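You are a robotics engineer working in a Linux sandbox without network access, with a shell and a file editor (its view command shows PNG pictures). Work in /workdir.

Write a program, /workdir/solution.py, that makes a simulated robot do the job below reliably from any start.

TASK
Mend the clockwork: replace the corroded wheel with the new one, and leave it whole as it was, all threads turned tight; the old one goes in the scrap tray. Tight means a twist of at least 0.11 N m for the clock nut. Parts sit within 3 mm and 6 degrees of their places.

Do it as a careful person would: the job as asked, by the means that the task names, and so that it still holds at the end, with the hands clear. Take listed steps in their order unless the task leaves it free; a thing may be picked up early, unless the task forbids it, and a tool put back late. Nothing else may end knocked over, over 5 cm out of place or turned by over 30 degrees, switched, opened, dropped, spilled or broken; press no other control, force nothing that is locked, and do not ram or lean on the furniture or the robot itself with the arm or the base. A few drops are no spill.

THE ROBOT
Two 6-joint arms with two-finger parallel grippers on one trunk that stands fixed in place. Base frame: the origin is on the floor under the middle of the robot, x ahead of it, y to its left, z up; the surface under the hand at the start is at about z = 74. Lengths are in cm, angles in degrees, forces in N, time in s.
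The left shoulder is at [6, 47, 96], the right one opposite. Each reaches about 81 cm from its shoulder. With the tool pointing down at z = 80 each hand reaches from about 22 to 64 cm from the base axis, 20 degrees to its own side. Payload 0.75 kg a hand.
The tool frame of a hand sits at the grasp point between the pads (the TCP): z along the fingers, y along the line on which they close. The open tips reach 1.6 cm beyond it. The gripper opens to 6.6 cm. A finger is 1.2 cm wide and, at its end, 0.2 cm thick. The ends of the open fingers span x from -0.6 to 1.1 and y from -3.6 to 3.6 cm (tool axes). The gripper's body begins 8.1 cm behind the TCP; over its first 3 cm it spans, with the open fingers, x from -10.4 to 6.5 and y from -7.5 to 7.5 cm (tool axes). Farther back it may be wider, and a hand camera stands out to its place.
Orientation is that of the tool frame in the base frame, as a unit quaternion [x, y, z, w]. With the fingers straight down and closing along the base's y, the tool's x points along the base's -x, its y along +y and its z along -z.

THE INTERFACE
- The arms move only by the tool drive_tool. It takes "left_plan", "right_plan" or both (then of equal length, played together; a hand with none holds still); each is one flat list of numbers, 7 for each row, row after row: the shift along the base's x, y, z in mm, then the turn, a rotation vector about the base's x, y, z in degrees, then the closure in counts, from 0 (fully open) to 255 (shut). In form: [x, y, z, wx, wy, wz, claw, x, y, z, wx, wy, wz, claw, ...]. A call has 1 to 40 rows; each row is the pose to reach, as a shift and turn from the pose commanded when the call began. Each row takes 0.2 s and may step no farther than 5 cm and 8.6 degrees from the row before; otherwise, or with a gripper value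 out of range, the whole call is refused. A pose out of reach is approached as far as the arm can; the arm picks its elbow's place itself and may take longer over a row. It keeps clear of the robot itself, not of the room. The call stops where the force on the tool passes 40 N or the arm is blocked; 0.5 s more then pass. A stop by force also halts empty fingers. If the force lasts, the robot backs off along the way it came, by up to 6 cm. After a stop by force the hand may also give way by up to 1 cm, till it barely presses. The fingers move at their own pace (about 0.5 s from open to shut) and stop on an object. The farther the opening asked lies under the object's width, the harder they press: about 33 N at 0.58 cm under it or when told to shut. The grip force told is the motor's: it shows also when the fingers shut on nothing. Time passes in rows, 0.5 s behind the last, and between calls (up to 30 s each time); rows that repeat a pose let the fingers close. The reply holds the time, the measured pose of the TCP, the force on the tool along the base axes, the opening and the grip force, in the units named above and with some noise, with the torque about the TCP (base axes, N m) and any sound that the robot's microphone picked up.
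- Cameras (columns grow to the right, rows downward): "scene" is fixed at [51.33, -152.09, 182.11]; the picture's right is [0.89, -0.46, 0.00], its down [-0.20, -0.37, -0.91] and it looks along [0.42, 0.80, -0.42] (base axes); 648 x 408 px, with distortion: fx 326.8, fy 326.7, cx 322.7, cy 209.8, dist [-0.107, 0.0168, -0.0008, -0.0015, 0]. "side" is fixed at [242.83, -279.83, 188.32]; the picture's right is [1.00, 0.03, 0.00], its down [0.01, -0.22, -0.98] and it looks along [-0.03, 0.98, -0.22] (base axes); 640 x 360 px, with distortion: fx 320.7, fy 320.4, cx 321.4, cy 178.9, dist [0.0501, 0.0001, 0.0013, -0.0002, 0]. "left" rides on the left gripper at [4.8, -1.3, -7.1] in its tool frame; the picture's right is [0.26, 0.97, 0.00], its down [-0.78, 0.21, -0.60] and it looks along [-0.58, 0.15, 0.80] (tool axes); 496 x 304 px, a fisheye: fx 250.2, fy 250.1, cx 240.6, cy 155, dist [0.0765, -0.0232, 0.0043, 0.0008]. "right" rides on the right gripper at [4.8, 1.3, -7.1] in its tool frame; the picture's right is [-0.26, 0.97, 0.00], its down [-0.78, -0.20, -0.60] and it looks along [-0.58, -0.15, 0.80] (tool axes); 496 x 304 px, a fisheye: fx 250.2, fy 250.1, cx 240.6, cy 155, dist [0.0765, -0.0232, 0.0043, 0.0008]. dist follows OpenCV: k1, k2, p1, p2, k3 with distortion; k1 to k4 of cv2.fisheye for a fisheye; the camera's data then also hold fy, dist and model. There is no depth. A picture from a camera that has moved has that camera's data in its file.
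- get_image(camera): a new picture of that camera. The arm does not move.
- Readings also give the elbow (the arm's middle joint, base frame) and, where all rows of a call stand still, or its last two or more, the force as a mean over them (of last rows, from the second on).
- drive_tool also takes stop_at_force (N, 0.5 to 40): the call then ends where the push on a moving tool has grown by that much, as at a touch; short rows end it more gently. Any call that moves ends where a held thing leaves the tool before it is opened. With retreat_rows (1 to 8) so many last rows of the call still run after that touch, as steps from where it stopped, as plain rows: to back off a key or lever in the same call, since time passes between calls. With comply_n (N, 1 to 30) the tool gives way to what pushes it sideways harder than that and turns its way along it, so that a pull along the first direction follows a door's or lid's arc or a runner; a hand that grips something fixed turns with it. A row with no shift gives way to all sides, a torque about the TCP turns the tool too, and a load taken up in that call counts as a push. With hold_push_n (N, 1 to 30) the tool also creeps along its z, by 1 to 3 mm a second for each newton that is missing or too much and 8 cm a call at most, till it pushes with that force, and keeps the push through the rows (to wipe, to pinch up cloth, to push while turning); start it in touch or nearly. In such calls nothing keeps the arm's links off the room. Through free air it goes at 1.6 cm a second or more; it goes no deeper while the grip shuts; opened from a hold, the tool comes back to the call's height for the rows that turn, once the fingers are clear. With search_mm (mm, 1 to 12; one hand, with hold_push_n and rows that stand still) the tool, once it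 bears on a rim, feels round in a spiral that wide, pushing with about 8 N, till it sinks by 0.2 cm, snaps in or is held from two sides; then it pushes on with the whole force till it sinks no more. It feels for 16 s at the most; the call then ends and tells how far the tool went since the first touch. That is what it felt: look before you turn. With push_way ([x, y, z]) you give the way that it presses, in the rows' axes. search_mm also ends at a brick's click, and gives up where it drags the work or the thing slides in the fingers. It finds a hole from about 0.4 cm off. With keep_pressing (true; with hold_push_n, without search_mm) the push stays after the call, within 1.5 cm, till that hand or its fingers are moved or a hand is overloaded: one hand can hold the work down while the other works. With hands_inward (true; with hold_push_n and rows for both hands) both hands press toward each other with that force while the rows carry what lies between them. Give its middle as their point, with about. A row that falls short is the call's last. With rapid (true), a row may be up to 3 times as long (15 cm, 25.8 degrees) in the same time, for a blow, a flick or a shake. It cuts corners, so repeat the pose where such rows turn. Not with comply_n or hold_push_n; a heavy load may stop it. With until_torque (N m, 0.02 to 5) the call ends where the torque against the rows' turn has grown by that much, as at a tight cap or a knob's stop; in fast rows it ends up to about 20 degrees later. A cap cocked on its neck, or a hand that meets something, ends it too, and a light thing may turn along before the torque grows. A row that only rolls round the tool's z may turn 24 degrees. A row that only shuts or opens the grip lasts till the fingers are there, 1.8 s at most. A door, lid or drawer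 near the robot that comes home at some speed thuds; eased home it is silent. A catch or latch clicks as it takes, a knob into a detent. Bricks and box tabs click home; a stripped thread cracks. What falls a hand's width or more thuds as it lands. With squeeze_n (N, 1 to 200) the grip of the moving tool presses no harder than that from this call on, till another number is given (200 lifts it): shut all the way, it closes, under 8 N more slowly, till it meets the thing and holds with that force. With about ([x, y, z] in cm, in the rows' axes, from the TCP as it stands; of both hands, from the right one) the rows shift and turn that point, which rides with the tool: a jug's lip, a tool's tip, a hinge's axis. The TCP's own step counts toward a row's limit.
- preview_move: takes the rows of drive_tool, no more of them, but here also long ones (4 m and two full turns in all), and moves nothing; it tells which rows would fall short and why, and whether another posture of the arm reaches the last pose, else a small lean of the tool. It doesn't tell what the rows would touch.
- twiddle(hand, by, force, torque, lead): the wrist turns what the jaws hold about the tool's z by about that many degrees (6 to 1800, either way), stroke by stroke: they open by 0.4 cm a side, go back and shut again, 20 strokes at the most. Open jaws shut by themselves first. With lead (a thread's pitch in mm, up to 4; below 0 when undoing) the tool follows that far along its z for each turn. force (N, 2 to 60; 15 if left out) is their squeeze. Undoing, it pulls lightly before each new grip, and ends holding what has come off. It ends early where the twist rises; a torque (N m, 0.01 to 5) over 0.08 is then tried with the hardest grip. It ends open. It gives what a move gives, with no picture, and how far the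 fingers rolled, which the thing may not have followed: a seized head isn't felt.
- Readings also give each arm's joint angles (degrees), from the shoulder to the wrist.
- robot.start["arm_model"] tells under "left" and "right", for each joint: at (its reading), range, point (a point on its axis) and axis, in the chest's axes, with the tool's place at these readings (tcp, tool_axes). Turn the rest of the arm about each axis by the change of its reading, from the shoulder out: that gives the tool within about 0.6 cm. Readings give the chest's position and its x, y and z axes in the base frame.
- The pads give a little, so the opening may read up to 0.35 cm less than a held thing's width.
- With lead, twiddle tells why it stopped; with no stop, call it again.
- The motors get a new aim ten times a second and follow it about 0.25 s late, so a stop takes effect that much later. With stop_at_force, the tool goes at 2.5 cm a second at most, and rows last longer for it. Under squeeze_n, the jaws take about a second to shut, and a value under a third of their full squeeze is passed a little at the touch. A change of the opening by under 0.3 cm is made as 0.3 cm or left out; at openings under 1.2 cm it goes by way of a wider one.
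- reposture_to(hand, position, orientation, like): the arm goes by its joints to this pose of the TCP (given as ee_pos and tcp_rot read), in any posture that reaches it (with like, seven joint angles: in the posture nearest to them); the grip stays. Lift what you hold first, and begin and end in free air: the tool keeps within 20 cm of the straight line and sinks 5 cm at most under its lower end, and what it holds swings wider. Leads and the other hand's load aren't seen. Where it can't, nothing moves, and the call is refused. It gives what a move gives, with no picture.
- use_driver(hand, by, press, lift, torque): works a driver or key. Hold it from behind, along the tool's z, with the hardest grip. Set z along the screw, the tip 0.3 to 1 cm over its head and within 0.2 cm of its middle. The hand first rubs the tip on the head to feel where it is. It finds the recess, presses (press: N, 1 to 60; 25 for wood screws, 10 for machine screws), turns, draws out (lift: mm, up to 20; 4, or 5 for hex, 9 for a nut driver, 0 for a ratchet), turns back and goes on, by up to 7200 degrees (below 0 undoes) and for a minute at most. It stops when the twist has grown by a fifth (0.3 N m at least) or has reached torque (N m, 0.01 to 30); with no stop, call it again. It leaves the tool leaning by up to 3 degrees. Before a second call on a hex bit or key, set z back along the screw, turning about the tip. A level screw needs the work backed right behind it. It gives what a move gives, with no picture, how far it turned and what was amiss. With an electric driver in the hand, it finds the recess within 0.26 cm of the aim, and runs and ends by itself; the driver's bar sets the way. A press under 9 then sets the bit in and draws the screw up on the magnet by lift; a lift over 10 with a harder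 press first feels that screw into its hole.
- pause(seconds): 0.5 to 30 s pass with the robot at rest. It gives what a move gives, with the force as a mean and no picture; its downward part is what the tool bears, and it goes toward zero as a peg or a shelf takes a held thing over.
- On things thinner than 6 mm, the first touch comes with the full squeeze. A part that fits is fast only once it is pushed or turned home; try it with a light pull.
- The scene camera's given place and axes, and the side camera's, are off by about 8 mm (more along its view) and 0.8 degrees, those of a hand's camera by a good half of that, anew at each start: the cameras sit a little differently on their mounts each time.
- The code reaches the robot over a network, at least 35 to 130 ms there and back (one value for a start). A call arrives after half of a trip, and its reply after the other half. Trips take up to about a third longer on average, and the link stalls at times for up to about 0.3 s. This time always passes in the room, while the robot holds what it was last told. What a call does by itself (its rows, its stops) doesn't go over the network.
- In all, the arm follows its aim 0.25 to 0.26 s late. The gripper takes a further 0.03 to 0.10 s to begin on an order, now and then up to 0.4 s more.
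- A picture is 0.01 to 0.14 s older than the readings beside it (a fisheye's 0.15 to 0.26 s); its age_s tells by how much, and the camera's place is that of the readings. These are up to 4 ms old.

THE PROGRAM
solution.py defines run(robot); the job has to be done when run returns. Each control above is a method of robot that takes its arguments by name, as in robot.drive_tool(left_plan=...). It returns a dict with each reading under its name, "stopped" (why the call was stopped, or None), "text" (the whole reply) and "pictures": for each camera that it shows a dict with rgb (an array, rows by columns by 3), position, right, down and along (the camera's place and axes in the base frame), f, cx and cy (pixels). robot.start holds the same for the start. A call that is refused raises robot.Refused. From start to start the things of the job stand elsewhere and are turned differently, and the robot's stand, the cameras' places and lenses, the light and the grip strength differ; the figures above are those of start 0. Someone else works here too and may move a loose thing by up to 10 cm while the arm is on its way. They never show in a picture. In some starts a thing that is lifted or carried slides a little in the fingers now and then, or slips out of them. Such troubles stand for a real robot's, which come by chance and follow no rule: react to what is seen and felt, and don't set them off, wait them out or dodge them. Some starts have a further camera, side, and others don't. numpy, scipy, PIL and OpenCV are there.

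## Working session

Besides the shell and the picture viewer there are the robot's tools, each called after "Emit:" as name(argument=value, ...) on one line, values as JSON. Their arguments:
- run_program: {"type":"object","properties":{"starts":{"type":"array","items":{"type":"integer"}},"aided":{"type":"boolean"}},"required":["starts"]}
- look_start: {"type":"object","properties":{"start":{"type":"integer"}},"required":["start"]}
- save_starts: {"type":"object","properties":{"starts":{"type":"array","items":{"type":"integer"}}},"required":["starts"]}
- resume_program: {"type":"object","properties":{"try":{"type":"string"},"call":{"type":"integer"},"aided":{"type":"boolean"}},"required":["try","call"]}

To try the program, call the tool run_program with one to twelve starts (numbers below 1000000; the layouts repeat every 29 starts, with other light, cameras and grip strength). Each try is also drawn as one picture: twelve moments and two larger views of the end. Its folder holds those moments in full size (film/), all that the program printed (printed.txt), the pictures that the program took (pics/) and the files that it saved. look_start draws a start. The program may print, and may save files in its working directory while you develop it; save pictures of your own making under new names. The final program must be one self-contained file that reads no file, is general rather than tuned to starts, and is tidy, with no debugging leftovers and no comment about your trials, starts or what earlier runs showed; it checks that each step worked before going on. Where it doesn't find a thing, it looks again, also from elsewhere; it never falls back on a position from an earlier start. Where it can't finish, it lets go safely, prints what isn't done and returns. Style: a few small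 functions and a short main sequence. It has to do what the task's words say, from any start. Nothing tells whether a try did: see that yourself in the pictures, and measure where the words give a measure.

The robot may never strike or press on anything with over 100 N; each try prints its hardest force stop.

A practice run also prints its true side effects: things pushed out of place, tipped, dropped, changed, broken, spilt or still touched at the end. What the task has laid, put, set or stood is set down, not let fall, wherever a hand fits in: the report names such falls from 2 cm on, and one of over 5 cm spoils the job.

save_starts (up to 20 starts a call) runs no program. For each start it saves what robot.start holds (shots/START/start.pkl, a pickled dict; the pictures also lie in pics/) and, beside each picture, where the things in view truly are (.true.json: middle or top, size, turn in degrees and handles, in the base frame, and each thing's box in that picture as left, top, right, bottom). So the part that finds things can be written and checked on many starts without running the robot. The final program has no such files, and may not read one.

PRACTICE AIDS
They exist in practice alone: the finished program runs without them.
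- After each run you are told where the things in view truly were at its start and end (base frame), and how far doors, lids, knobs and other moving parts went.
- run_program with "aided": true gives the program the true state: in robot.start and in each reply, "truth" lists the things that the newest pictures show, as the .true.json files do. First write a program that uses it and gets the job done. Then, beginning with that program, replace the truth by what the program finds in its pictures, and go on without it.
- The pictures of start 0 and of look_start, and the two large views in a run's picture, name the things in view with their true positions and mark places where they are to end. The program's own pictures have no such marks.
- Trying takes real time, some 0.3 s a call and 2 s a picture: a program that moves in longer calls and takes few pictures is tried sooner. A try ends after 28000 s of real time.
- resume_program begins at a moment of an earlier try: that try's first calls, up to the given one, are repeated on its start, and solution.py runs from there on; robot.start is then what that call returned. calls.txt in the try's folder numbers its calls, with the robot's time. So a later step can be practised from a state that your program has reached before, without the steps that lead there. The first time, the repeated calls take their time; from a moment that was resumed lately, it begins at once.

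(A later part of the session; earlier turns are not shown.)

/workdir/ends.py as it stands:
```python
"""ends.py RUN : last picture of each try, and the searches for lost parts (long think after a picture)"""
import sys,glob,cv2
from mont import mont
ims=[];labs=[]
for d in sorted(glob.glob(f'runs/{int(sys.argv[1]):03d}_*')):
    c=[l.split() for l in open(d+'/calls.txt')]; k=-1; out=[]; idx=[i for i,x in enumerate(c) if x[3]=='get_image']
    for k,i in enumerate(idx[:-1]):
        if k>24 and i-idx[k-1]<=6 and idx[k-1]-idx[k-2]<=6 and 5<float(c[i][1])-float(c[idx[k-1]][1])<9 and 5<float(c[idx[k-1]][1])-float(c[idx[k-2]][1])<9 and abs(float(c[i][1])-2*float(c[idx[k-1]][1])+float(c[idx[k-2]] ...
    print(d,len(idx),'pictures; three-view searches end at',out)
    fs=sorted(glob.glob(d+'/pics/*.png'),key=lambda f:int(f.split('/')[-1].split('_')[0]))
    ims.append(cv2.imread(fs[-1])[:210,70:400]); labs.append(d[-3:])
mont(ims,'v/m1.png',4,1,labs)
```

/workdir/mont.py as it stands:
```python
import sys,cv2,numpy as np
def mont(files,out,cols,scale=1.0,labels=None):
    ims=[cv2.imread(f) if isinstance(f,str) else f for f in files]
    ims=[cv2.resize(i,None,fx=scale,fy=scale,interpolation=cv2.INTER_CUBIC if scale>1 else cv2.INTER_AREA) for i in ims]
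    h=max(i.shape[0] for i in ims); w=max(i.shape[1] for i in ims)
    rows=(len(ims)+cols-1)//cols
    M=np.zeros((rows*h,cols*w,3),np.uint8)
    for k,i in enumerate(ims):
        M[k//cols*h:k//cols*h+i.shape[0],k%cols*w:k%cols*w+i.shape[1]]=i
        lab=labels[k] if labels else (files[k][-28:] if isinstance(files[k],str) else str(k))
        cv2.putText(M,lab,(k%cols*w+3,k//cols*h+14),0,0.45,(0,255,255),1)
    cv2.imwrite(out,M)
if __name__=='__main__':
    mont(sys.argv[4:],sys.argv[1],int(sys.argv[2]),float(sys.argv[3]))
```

Emit:
run_program(starts=[169,170,171,172,173,174,175,176,177,178,179,180])

```text
start 169: the program ran to its end; ended at 1140 s after 956 calls; force stops 0; side effects: none; picture: runs/091_start169/film.png
truly, at the start (base frame, cm): clock movement middle [39.0, 0.0, 80.8], turned -89.0 degrees; hour wheel middle [39.0, 0.0, 83.3], turned -89.0 degrees; new wheel middle [38.6, 21.3, 74.9], turned 87.0 degrees; dial ring middle [39.6, 0.1, 83.2], turned -89.0 degrees; minute hand middle [42.3, 0.1, 85.8], turned -89.0 degrees; hour hand middle [41.3, 0.1, 84.7], turned -89.0 degrees; clock nut middle [39.0, 0.0, 87.1], turned -89.0 degrees; corroded wheel middle [35.9, 3.0, 81.7], turned -89.0 degrees; scrap tray top [42.0, -36.0, 74.4], turned -90.0 degrees; leaflet middle [64.1, 24.5, 87.3], turned 90.0 degrees; scrap tray middle [42.0, -36.0, 75.2], turned -90.0 degrees
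truly, at the end (base frame, cm): clock movement middle [38.9, 0.0, 80.8], turned -89.0 degrees; hour wheel middle [39.0, 0.0, 83.3], turned -83.0 degrees; new wheel middle [35.9, 2.9, 81.7], turned 89.0 degrees; dial ring middle [39.7, 0.0, 83.2], turned -89.0 degrees; minute hand middle [42.2, 0.1, 85.8], turned -88.0 degrees; hour hand middle [41.3, 0.1, 84.7], turned -89.0 degrees; clock nut middle [38.9, 0.0, 87.1], turned 108.0 degrees; corroded wheel middle [41.9, -35.9, 75.3], turned 149.0 degrees; scrap tray top [42.0, -36.0, 74.4], turned -90.0 degrees; scrap tray middle [42.0, -36.0, 75.2], turned -90.0 degrees; leaflet middle [64.4, -30.5, 87.3], turned -92.0 degrees; leaflet middle [64.1, 24.5, 87.3], turned 90.0 degrees
The clock is mended.

start 170: the program ran to its end; ended at 1123 s after 913 calls; force stops 0; side effects: none; picture: runs/091_start170/film.png
truly, at the start (base frame, cm): clock movement middle [39.0, -6.3, 80.8], turned -82.0 degrees; hour wheel middle [39.0, -6.3, 83.3], turned -82.0 degrees; new wheel middle [40.3, 12.5, 74.9], turned -164.0 degrees; dial ring middle [39.7, -6.2, 83.2], turned -82.0 degrees; minute hand middle [42.3, -5.9, 85.8], turned -82.0 degrees; hour hand middle [41.3, -6.0, 84.7], turned -82.0 degrees; clock nut middle [39.0, -6.3, 87.1], turned -82.0 degrees; corroded wheel middle [35.7, -3.8, 81.7], turned -82.0 degrees; scrap tray top [47.0, -46.0, 74.4], turned -90.0 degrees; scrap tray middle [47.0, -46.0, 75.2], turned -90.0 degrees; leaflet middle [68.3, -40.3, 87.3], turned -95.0 degrees
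truly, at the end (base frame, cm): clock movement middle [39.0, -6.3, 80.8], turned -82.0 degrees; hour wheel middle [39.1, -6.3, 83.3], turned -75.0 degrees; new wheel middle [35.7, -3.8, 81.7], turned -156.0 degrees; dial ring middle [39.7, -6.2, 83.2], turned -82.0 degrees; minute hand middle [42.3, -5.8, 85.8], turned -82.0 degrees; hour hand middle [41.3, -6.0, 84.7], turned -82.0 degrees; clock nut middle [39.0, -6.3, 87.1], turned -72.0 degrees; corroded wheel middle [47.3, -46.6, 75.3], turned -150.0 degrees; scrap tray top [47.0, -46.0, 74.4], turned -90.0 degrees; scrap tray middle [47.0, -46.0, 75.2], turned -90.0 degrees; leaflet middle [68.3, -40.3, 87.3], turned -95.0 degrees
The clock is mended.

start 171: the program ran to its end; ended at 1211 s after 1026 calls; force stops 0; side effects: none; picture: runs/091_start171/film.png
truly, at the start (base frame, cm): clock movement middle [47.0, -5.9, 80.8], turned -106.0 degrees; hour wheel middle [47.0, -5.9, 83.3], turned -106.0 degrees; new wheel middle [53.4, 34.7, 74.9], turned -32.0 degrees; dial ring middle [47.7, -6.1, 83.2], turned -106.0 degrees; minute hand middle [50.2, -6.8, 85.8], turned -106.0 degrees; hour hand middle [49.3, -6.5, 84.7], turned -106.0 degrees; clock nut middle [47.0, -5.9, 87.1], turned -106.0 degrees; corroded wheel middle [45.0, -2.2, 81.7], turned -106.0 degrees; scrap tray top [57.0, -31.0, 74.4], turned -90.0 degrees; scrap tray middle [57.0, -31.0, 75.2], turned -90.0 degrees
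truly, at the end (base frame, cm): clock movement middle [47.0, -5.9, 80.8], turned -106.0 degrees; hour wheel middle [47.0, -5.9, 83.3], turned -117.0 degrees; new wheel middle [45.0, -2.2, 81.7], turned -77.0 degrees; dial ring middle [47.7, -6.1, 83.2], turned -106.0 degrees; minute hand middle [50.2, -6.7, 85.8], turned -104.0 degrees; hour hand middle [49.2, -6.6, 84.7], turned -108.0 degrees; clock nut middle [47.0, -5.9, 87.1], turned -118.0 degrees; corroded wheel middle [57.4, -31.1, 75.3], turned -148.0 degrees; scrap tray top [57.0, -31.0, 74.4], turned -90.0 degrees; scrap tray middle [57.0, -31.0, 75.2], turned -90.0 degrees
truly, parts that move: wool winder cone turns from 0 (shut) to 360 (open) degrees: 0 at the start, 0 to 0 on the way, 0 at the end
The clock is mended.

start 172: the program ran to its end; ended at 1120 s after 951 calls; force stops 0; side effects: none; picture: runs/091_start172/film.png
truly, at the start (base frame, cm): clock movement middle [40.6, -10.4, 80.8], turned -110.0 degrees; hour wheel middle [40.6, -10.4, 83.3], turned -110.0 degrees; new wheel middle [34.0, 12.7, 74.9], turned -108.0 degrees; dial ring middle [41.3, -10.6, 83.2], turned -110.0 degrees; minute hand middle [43.7, -11.5, 85.8], turned -110.0 degrees; hour hand middle [42.8, -11.2, 84.7], turned -110.0 degrees; clock nut middle [40.6, -10.4, 87.1], turned -110.0 degrees; corroded wheel middle [38.9, -6.6, 81.7], turned -110.0 degrees; scrap tray top [47.0, -51.0, 74.4], turned -90.0 degrees
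truly, at the end (base frame, cm): clock movement middle [40.6, -10.4, 80.8], turned -110.0 degrees; hour wheel middle [40.6, -10.4, 83.3], turned -114.0 degrees; new wheel middle [38.9, -6.6, 81.7], turned -69.0 degrees; dial ring middle [41.3, -10.6, 83.2], turned -110.0 degrees; minute hand middle [43.7, -11.6, 85.8], turned -110.0 degrees; hour hand middle [42.8, -11.2, 84.7], turned -111.0 degrees; clock nut middle [40.6, -10.4, 87.1], turned -110.0 degrees; corroded wheel middle [47.2, -50.9, 75.3], turned 135.0 degrees; scrap tray top [47.0, -51.0, 74.4], turned -90.0 degrees; scrap tray middle [47.0, -51.0, 75.2], turned -90.0 degrees
The clock is mended.

start 173: the program ran to its end; ended at 1103 s after 972 calls; force stops 0; side effects: none; picture: runs/091_start173/film.png
truly, at the start (base frame, cm): clock movement middle [42.4, 6.5, 80.8], turned -110.0 degrees; hour wheel middle [42.4, 6.5, 83.3], turned -110.0 degrees; new wheel middle [53.5, 33.5, 74.9], turned -44.0 degrees; dial ring middle [43.0, 6.3, 83.2], turned -110.0 degrees; corroded wheel middle [40.6, 10.3, 81.7], turned -110.0 degrees; scrap tray top [52.0, -36.0, 74.4], turned -90.0 degrees
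truly, at the end (base frame, cm): clock movement middle [42.3, 6.5, 80.8], turned -110.0 degrees; hour wheel middle [42.4, 6.5, 83.3], turned -102.0 degrees; new wheel middle [40.6, 10.3, 81.7], turned -21.0 degrees; dial ring middle [43.0, 6.2, 83.2], turned -110.0 degrees; minute hand middle [45.4, 5.2, 85.8], turned -112.0 degrees; hour hand middle [44.6, 5.8, 84.7], turned -107.0 degrees; clock nut middle [42.3, 6.5, 87.1], turned -103.0 degrees; corroded wheel middle [52.4, -36.1, 75.3], turned -87.0 degrees; scrap tray top [52.0, -36.0, 74.4], turned -90.0 degrees; scrap tray middle [52.0, -36.0, 75.2], turned -90.0 degrees
The clock is mended.

start 174: the program ran to its end; ended at 1174 s after 1024 calls; force stops 0; side effects: none; picture: runs/091_start174/film.png
truly, at the start (base frame, cm): clock movement middle [46.3, -5.0, 80.8], turned -74.0 degrees; hour wheel middle [46.3, -5.0, 83.3], turned -74.0 degrees; new wheel middle [53.9, 20.1, 74.9], turned 165.0 degrees; dial ring middle [47.0, -4.8, 83.2], turned -74.0 degrees; minute hand middle [49.5, -4.1, 85.8], turned -74.0 degrees; hour hand middle [48.5, -4.3, 84.7], turned -74.0 degrees; clock nut middle [46.3, -5.0, 87.1], turned -74.0 degrees; corroded wheel middle [42.6, -2.9, 81.7], turned -74.0 degrees; scrap tray top [52.0, -36.0, 74.4], turned -90.0 degrees; scrap tray middle [52.0, -36.0, 75.2], turned -90.0 degrees; leaflet middle [71.9, -32.8, 87.3], turned -91.0 degrees
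truly, at the end (base frame, cm): clock movement middle [46.3, -5.0, 80.8], turned -74.0 degrees; hour wheel middle [46.3, -5.0, 83.3], turned -80.0 degrees; new wheel middle [42.6, -3.0, 81.7], turned 107.0 degrees; dial ring middle [47.0, -4.8, 83.2], turned -74.0 degrees; corroded wheel middle [51.9, -36.3, 75.3], turned 46.0 degrees; scrap tray top [52.0, -36.0, 74.4], turned -90.0 degrees; scrap tray middle [52.0, -36.0, 75.2], turned -90.0 degrees
The clock is mended.

start 175: the program ran to its end; ended at 1127 s after 973 calls; force stops 0; side effects: none; picture: runs/091_start175/film.png
truly, at the start (base frame, cm): clock movement middle [41.0, -3.7, 80.8], turned -95.0 degrees; hour wheel middle [41.0, -3.7, 83.3], turned -95.0 degrees; new wheel middle [52.5, 14.0, 74.9], turned 88.0 degrees; dial ring middle [41.7, -3.8, 83.2], turned -95.0 degrees; minute hand middle [44.3, -4.0, 85.8], turned -95.0 degrees; hour hand middle [43.4, -3.9, 84.7], turned -95.0 degrees; clock nut middle [41.0, -3.7, 87.1], turned -95.0 degrees; corroded wheel middle [38.4, -0.5, 81.7], turned -95.0 degrees; scrap tray top [47.0, -41.0, 74.4], turned -90.0 degrees; scrap tray middle [47.0, -41.0, 75.2], turned -90.0 degrees; leaflet middle [65.9, -39.9, 87.3], turned -92.0 degrees
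truly, at the end (base frame, cm): clock movement middle [41.0, -3.7, 80.8], turned -95.0 degrees; hour wheel middle [41.1, -3.7, 83.3], turned -96.0 degrees; new wheel middle [38.4, -0.5, 81.7], turned 129.0 degrees; dial ring middle [41.8, -3.7, 83.2], turned -95.0 degrees; minute hand middle [44.3, -4.1, 85.8], turned -97.0 degrees; hour hand middle [43.4, -3.8, 84.7], turned -93.0 degrees; clock nut middle [41.0, -3.7, 87.1], turned -68.0 degrees; corroded wheel middle [47.2, -41.3, 75.3], turned -150.0 degrees; scrap tray top [47.0, -41.0, 74.4], turned -90.0 degrees; scrap tray middle [47.0, -41.0, 75.2], turned -90.0 degrees; leaflet middle [65.9, -39.9, 87.3], turned -92.0 degrees
The clock is mended.

start 176: the program ran to its end; ended at 1203 s after 989 calls; force stops 0; side effects: none; picture: runs/091_start176/film.png
truly, at the start (base frame, cm): clock movement middle [45.8, 8.0, 80.8], turned -143.0 degrees; hour wheel middle [45.8, 8.0, 83.3], turned -143.0 degrees; new wheel middle [55.8, 36.3, 74.9], turned -13.0 degrees; dial ring middle [46.2, 7.4, 83.2], turned -143.0 degrees; minute hand middle [47.8, 5.3, 85.8], turned -143.0 degrees; hour hand middle [47.2, 6.1, 84.7], turned -143.0 degrees; clock nut middle [45.8, 8.0, 87.1], turned -143.0 degrees; corroded wheel middle [46.4, 12.1, 81.7], turned -143.0 degrees; scrap tray top [52.0, -36.0, 74.4], turned -90.0 degrees
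truly, at the end (base frame, cm): clock movement middle [45.8, 8.0, 80.8], turned -143.0 degrees; hour wheel middle [45.8, 7.9, 83.3], turned -135.0 degrees; new wheel middle [46.4, 12.1, 81.7], turned -21.0 degrees; dial ring middle [46.2, 7.4, 83.2], turned -143.0 degrees; minute hand middle [47.8, 5.3, 85.8], turned -144.0 degrees; hour hand middle [47.3, 6.2, 84.7], turned -141.0 degrees; clock nut middle [45.8, 8.0, 87.1], turned -128.0 degrees; corroded wheel middle [52.1, -37.0, 75.3], turned -151.0 degrees; scrap tray top [52.0, -36.0, 74.4], turned -90.0 degrees; scrap tray middle [52.0, -36.0, 75.2], turned -90.0 degrees
The clock is mended.

start 177: the program ran to its end; ended at 1139 s after 968 calls; force stops 0; side effects: none; picture: runs/091_start177/film.png
truly, at the start (base frame, cm): clock movement middle [43.0, -9.1, 80.8], turned -108.0 degrees; hour wheel middle [43.0, -9.1, 83.3], turned -108.0 degrees; new wheel middle [37.1, 14.3, 74.9], turned -37.0 degrees; dial ring middle [43.6, -9.3, 83.2], turned -108.0 degrees; minute hand middle [46.1, -10.1, 85.8], turned -108.0 degrees; hour hand middle [45.2, -9.8, 84.7], turned -108.0 degrees; clock nut middle [43.0, -9.1, 87.1], turned -108.0 degrees; corroded wheel middle [41.1, -5.4, 81.7], turned -108.0 degrees; scrap tray top [52.0, -36.0, 74.4], turned -90.0 degrees; scrap tray middle [52.0, -36.0, 75.2], turned -90.0 degrees
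truly, at the end (base frame, cm): clock movement middle [43.0, -9.1, 80.8], turned -108.0 degrees; hour wheel middle [43.0, -9.1, 83.3], turned -116.0 degrees; new wheel middle [41.1, -5.3, 81.7], turned 6.0 degrees; dial ring middle [43.7, -9.3, 83.2], turned -108.0 degrees; minute hand middle [46.1, -10.1, 85.8], turned -108.0 degrees; hour hand middle [45.2, -9.7, 84.7], turned -106.0 degrees; clock nut middle [43.0, -9.1, 87.1], turned 103.0 degrees; corroded wheel middle [52.1, -36.1, 75.3], turned -135.0 degrees; scrap tray top [52.0, -36.0, 74.4], turned -90.0 degrees; scrap tray middle [52.0, -36.0, 75.2], turned -90.0 degrees
truly, parts that move: wool winder cone turns from 0 (shut) to 360 (open) degrees: 0 at the start, 0 to 0 on the way, 0 at the end
The clock is mended.

start 178: the program ran to its end; ended at 1286 s after 1044 calls; force stops 0; side effects: none; picture: runs/091_start178/film.png
truly, at the start (base frame, cm): clock movement middle [44.1, 7.9, 80.8], turned -95.0 degrees; hour wheel middle [44.1, 7.9, 83.3], turned -95.0 degrees; new wheel middle [50.2, -10.3, 74.9], turned 84.0 degrees; dial ring middle [44.8, 7.9, 83.2], turned -95.0 degrees; minute hand middle [47.4, 7.6, 85.8], turned -95.0 degrees; hour hand middle [46.5, 7.7, 84.7], turned -95.0 degrees; clock nut middle [44.1, 7.9, 87.1], turned -95.0 degrees; corroded wheel middle [41.4, 11.1, 81.7], turned -95.0 degrees; scrap tray top [57.0, -41.0, 74.4], turned -90.0 degrees
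truly, at the end (base frame, cm): clock movement middle [44.1, 7.9, 80.8], turned -95.0 degrees; hour wheel middle [44.2, 7.9, 83.3], turned -100.0 degrees; new wheel middle [41.5, 11.1, 81.7], turned 109.0 degrees; dial ring middle [44.8, 7.8, 83.2], turned -95.0 degrees; minute hand middle [47.4, 7.6, 85.8], turned -96.0 degrees; hour hand middle [46.5, 7.7, 84.7], turned -96.0 degrees; clock nut middle [44.1, 7.9, 87.1], turned -97.0 degrees; corroded wheel middle [57.0, -41.2, 75.3], turned -144.0 degrees; scrap tray top [57.0, -41.0, 74.4], turned -90.0 degrees; scrap tray middle [57.0, -41.0, 75.2], turned -90.0 degrees
The clock is mended.

start 179: the program ran to its end; ended at 1099 s after 917 calls; force stops 0; side effects: none; picture: runs/091_start179/film.png
truly, at the start (base frame, cm): clock movement middle [45.3, 9.9, 80.8], turned -44.0 degrees; hour wheel middle [45.3, 9.9, 83.3], turned -44.0 degrees; new wheel middle [46.8, 34.1, 74.9], turned -75.0 degrees; dial ring middle [45.8, 10.3, 83.2], turned -44.0 degrees; minute hand middle [47.6, 12.2, 85.8], turned -44.0 degrees; hour hand middle [46.9, 11.5, 84.7], turned -44.0 degrees; clock nut middle [45.3, 9.9, 87.1], turned -44.0 degrees; corroded wheel middle [41.1, 9.8, 81.7], turned -44.0 degrees; scrap tray top [52.0, -36.0, 74.4], turned -90.0 degrees; leaflet middle [74.1, 24.5, 87.3], turned 90.0 degrees
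truly, at the end (base frame, cm): clock movement middle [45.3, 9.9, 80.8], turned -44.0 degrees; hour wheel middle [45.3, 9.8, 83.3], turned -44.0 degrees; new wheel middle [41.1, 9.8, 81.7], turned -61.0 degrees; dial ring middle [45.8, 10.3, 83.2], turned -45.0 degrees; minute hand middle [47.7, 12.2, 85.8], turned -45.0 degrees; hour hand middle [46.9, 11.6, 84.7], turned -42.0 degrees; clock nut middle [45.3, 9.9, 87.1], turned 8.0 degrees; corroded wheel middle [52.4, -37.0, 75.3], turned -150.0 degrees; scrap tray top [52.0, -36.0, 74.4], turned -90.0 degrees; scrap tray middle [52.0, -36.0, 75.2], turned -90.0 degrees
The clock is mended.

start 180: the program ran to its end; ended at 1068 s after 960 calls; force stops 0; side effects: none; picture: runs/091_start180/film.png
truly, at the start (base frame, cm): clock movement middle [42.8, -8.0, 80.8], turned -109.0 degrees; hour wheel middle [42.8, -8.0, 83.3], turned -109.0 degrees; new wheel middle [37.0, 13.7, 74.9], turned 179.0 degrees; dial ring middle [43.5, -8.2, 83.2], turned -109.0 degrees; minute hand middle [46.0, -9.0, 85.8], turned -109.0 degrees; hour hand middle [45.0, -8.7, 84.7], turned -109.0 degrees; clock nut middle [42.8, -8.0, 87.1], turned -109.0 degrees; corroded wheel middle [41.0, -4.2, 81.7], turned -109.0 degrees; scrap tray top [47.0, -36.0, 74.4], turned -90.0 degrees; scrap tray middle [47.0, -36.0, 75.2], turned -90.0 degrees; leaflet middle [69.9, -35.6, 87.3], turned -91.0 degrees
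truly, at the end (base frame, cm): clock movement middle [42.8, -7.9, 80.8], turned -109.0 degrees; hour wheel middle [42.9, -7.9, 83.3], turned -115.0 degrees; new wheel middle [41.0, -4.2, 81.7], turned 158.0 degrees; dial ring middle [43.5, -8.1, 83.2], turned -109.0 degrees; minute hand middle [45.9, -9.2, 85.8], turned -112.0 degrees; hour hand middle [45.1, -8.7, 84.7], turned -109.0 degrees; clock nut middle [42.8, -7.9, 87.1], turned -117.0 degrees; corroded wheel middle [47.2, -35.7, 75.3], turned 151.0 degrees; scrap tray top [47.0, -36.0, 74.4], turned -90.0 degrees; scrap tray middle [47.0, -36.0, 75.2], turned -90.0 degrees
truly, parts that move: wool winder cone turns from 0 (shut) to 360 (open) degrees: 0 at the start, 0 to 0 on the way, 0 at the end
The clock is mended.
```

```bash
cd /workdir && python3 ends.py 91; cat pv.py; cat runs/091_start178/printed.txt; awk '{print $4}' runs/091_start178/calls.txt | sort | uniq -c; awk 'NF>4' runs/091_start1*/calls.txt | head
```

```text
runs/091_start169 78 pictures; three-view searches end at []
runs/091_start170 75 pictures; three-view searches end at [38]
runs/091_start171 83 pictures; three-view searches end at [38]
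runs/091_start172 77 pictures; three-view searches end at [38]
runs/091_start173 80 pictures; three-view searches end at []
runs/091_start174 83 pictures; three-view searches end at []
runs/091_start175 75 pictures; three-view searches end at [38, 65]
runs/091_start176 83 pictures; three-view searches end at []
runs/091_start177 82 pictures; three-view searches end at []
runs/091_start178 90 pictures; three-view searches end at [81, 84]
runs/091_start179 79 pictures; three-view searches end at []
runs/091_start180 78 pictures; three-view searches end at []
"""pv.py RUN_START from to step cols scale : montage of a run's own pictures"""
import sys,cv2,glob,re
from mont import mont
r,s=sys.argv[1].split('_'); a,b,st,cols=map(int,sys.argv[2:6]); sc=float(sys.argv[6])
fs=sorted(glob.glob(f'runs/{int(r):03d}_start{s}/pics/*.png'),key=lambda f:int(f.split('/')[-1].split('_')[0]))
idx=list(range(len(fs)))[a:b:st]
mont([cv2.imread(fs[i]) for i in idx],'/workdir/v/m1.png',cols,sc,[f"{i} {fs[i].split('/')[-1][:-4]}" for i in idx])
The clock is mended.
    954 drive_tool
     90 get_image
```

View /workdir/v/m1.png

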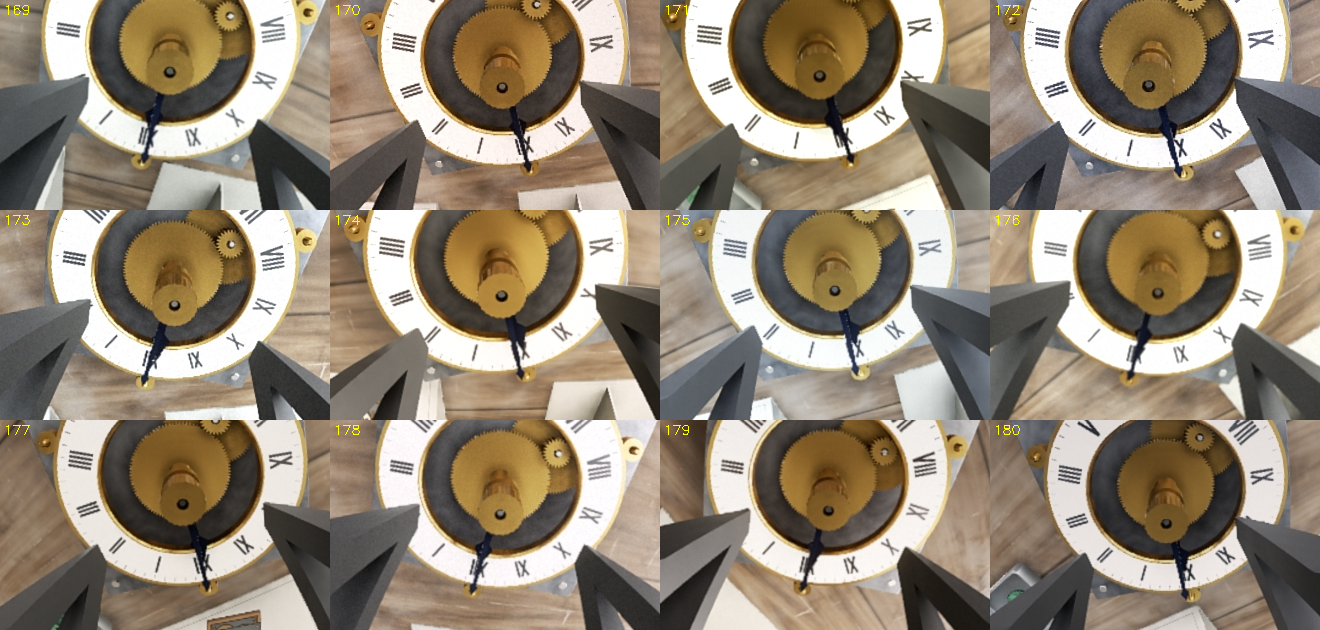

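View /workdir/runs/091_start174/film.png

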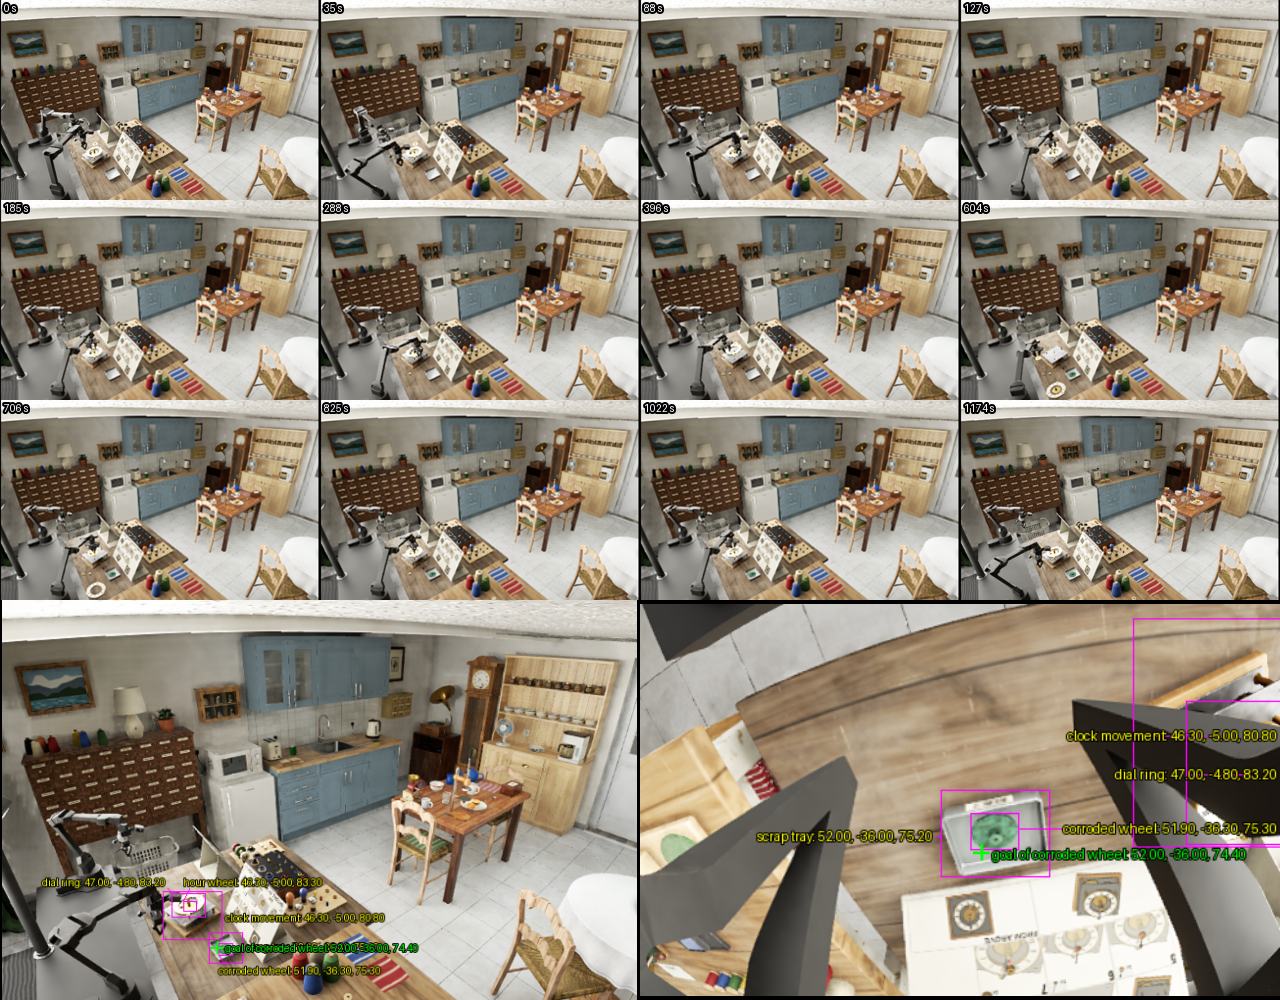

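```bash
cd /workdir && python3 pv.py 91_178 74 90 1 4 0.65; python3 - <<'E'
import glob
# long computing pauses after a picture = a search for a lost part
for d in sorted(glob.glob('runs/091_*')):
    c=[l.split() for l in open(d+'/calls.txt')]; k=0; out=[]
    for i,x in enumerate(c[:-1]):
        if x[3]=='get_image':
            k+=1; dt=float(c[i+1][1])-float(x[1])
            if k>26 and dt>9: out.append((k,round(dt)))
    print(d[-3:],out)
E
```

```text
169 []
170 []
171 []
172 []
173 []
174 []
175 []
176 []
177 []
178 [(79, 35)]
179 []
180 []
```

View /workdir/v/m1.png

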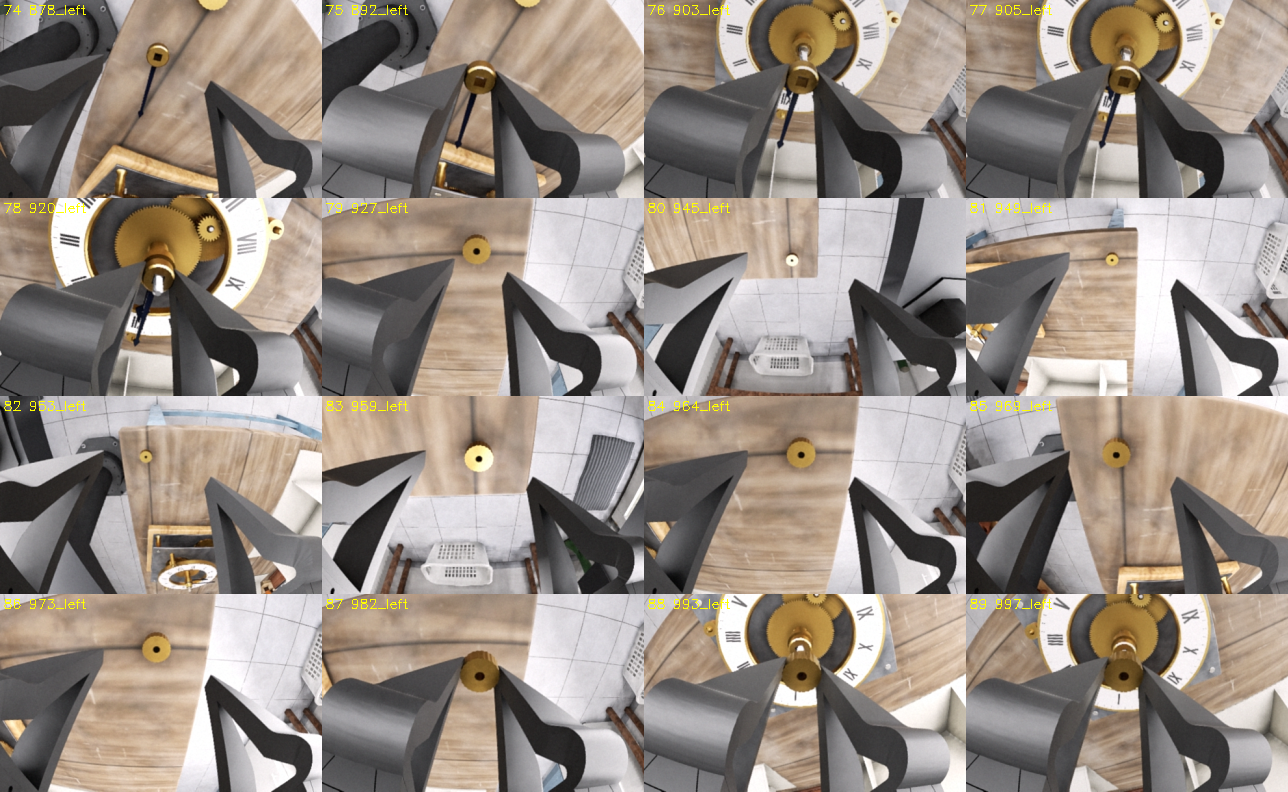

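```bash
cd /workdir && cmp solution.py old/solution_091.py && echo same; grep -nE 'open\(|pickle|truth|print\(|import ' solution.py
```

```text
same
6:from collections import namedtuple
7:from contextlib import suppress
8:from copy import copy
9:from dataclasses import dataclass, replace
10:from itertools import product
12:import cv2
13:import numpy as np
14:from numpy.linalg import inv, norm
15:from scipy.ndimage import binary_opening, distance_transform_edt, gaussian_filter1d, map_coordinates
16:from scipy.optimize import least_squares
17:from scipy.spatial.transform import Rotation
1589:        print('The clock is mended.')
1591:        print(f'Stopped: {trouble}. Not done: {"; ".join(left)}.')
```

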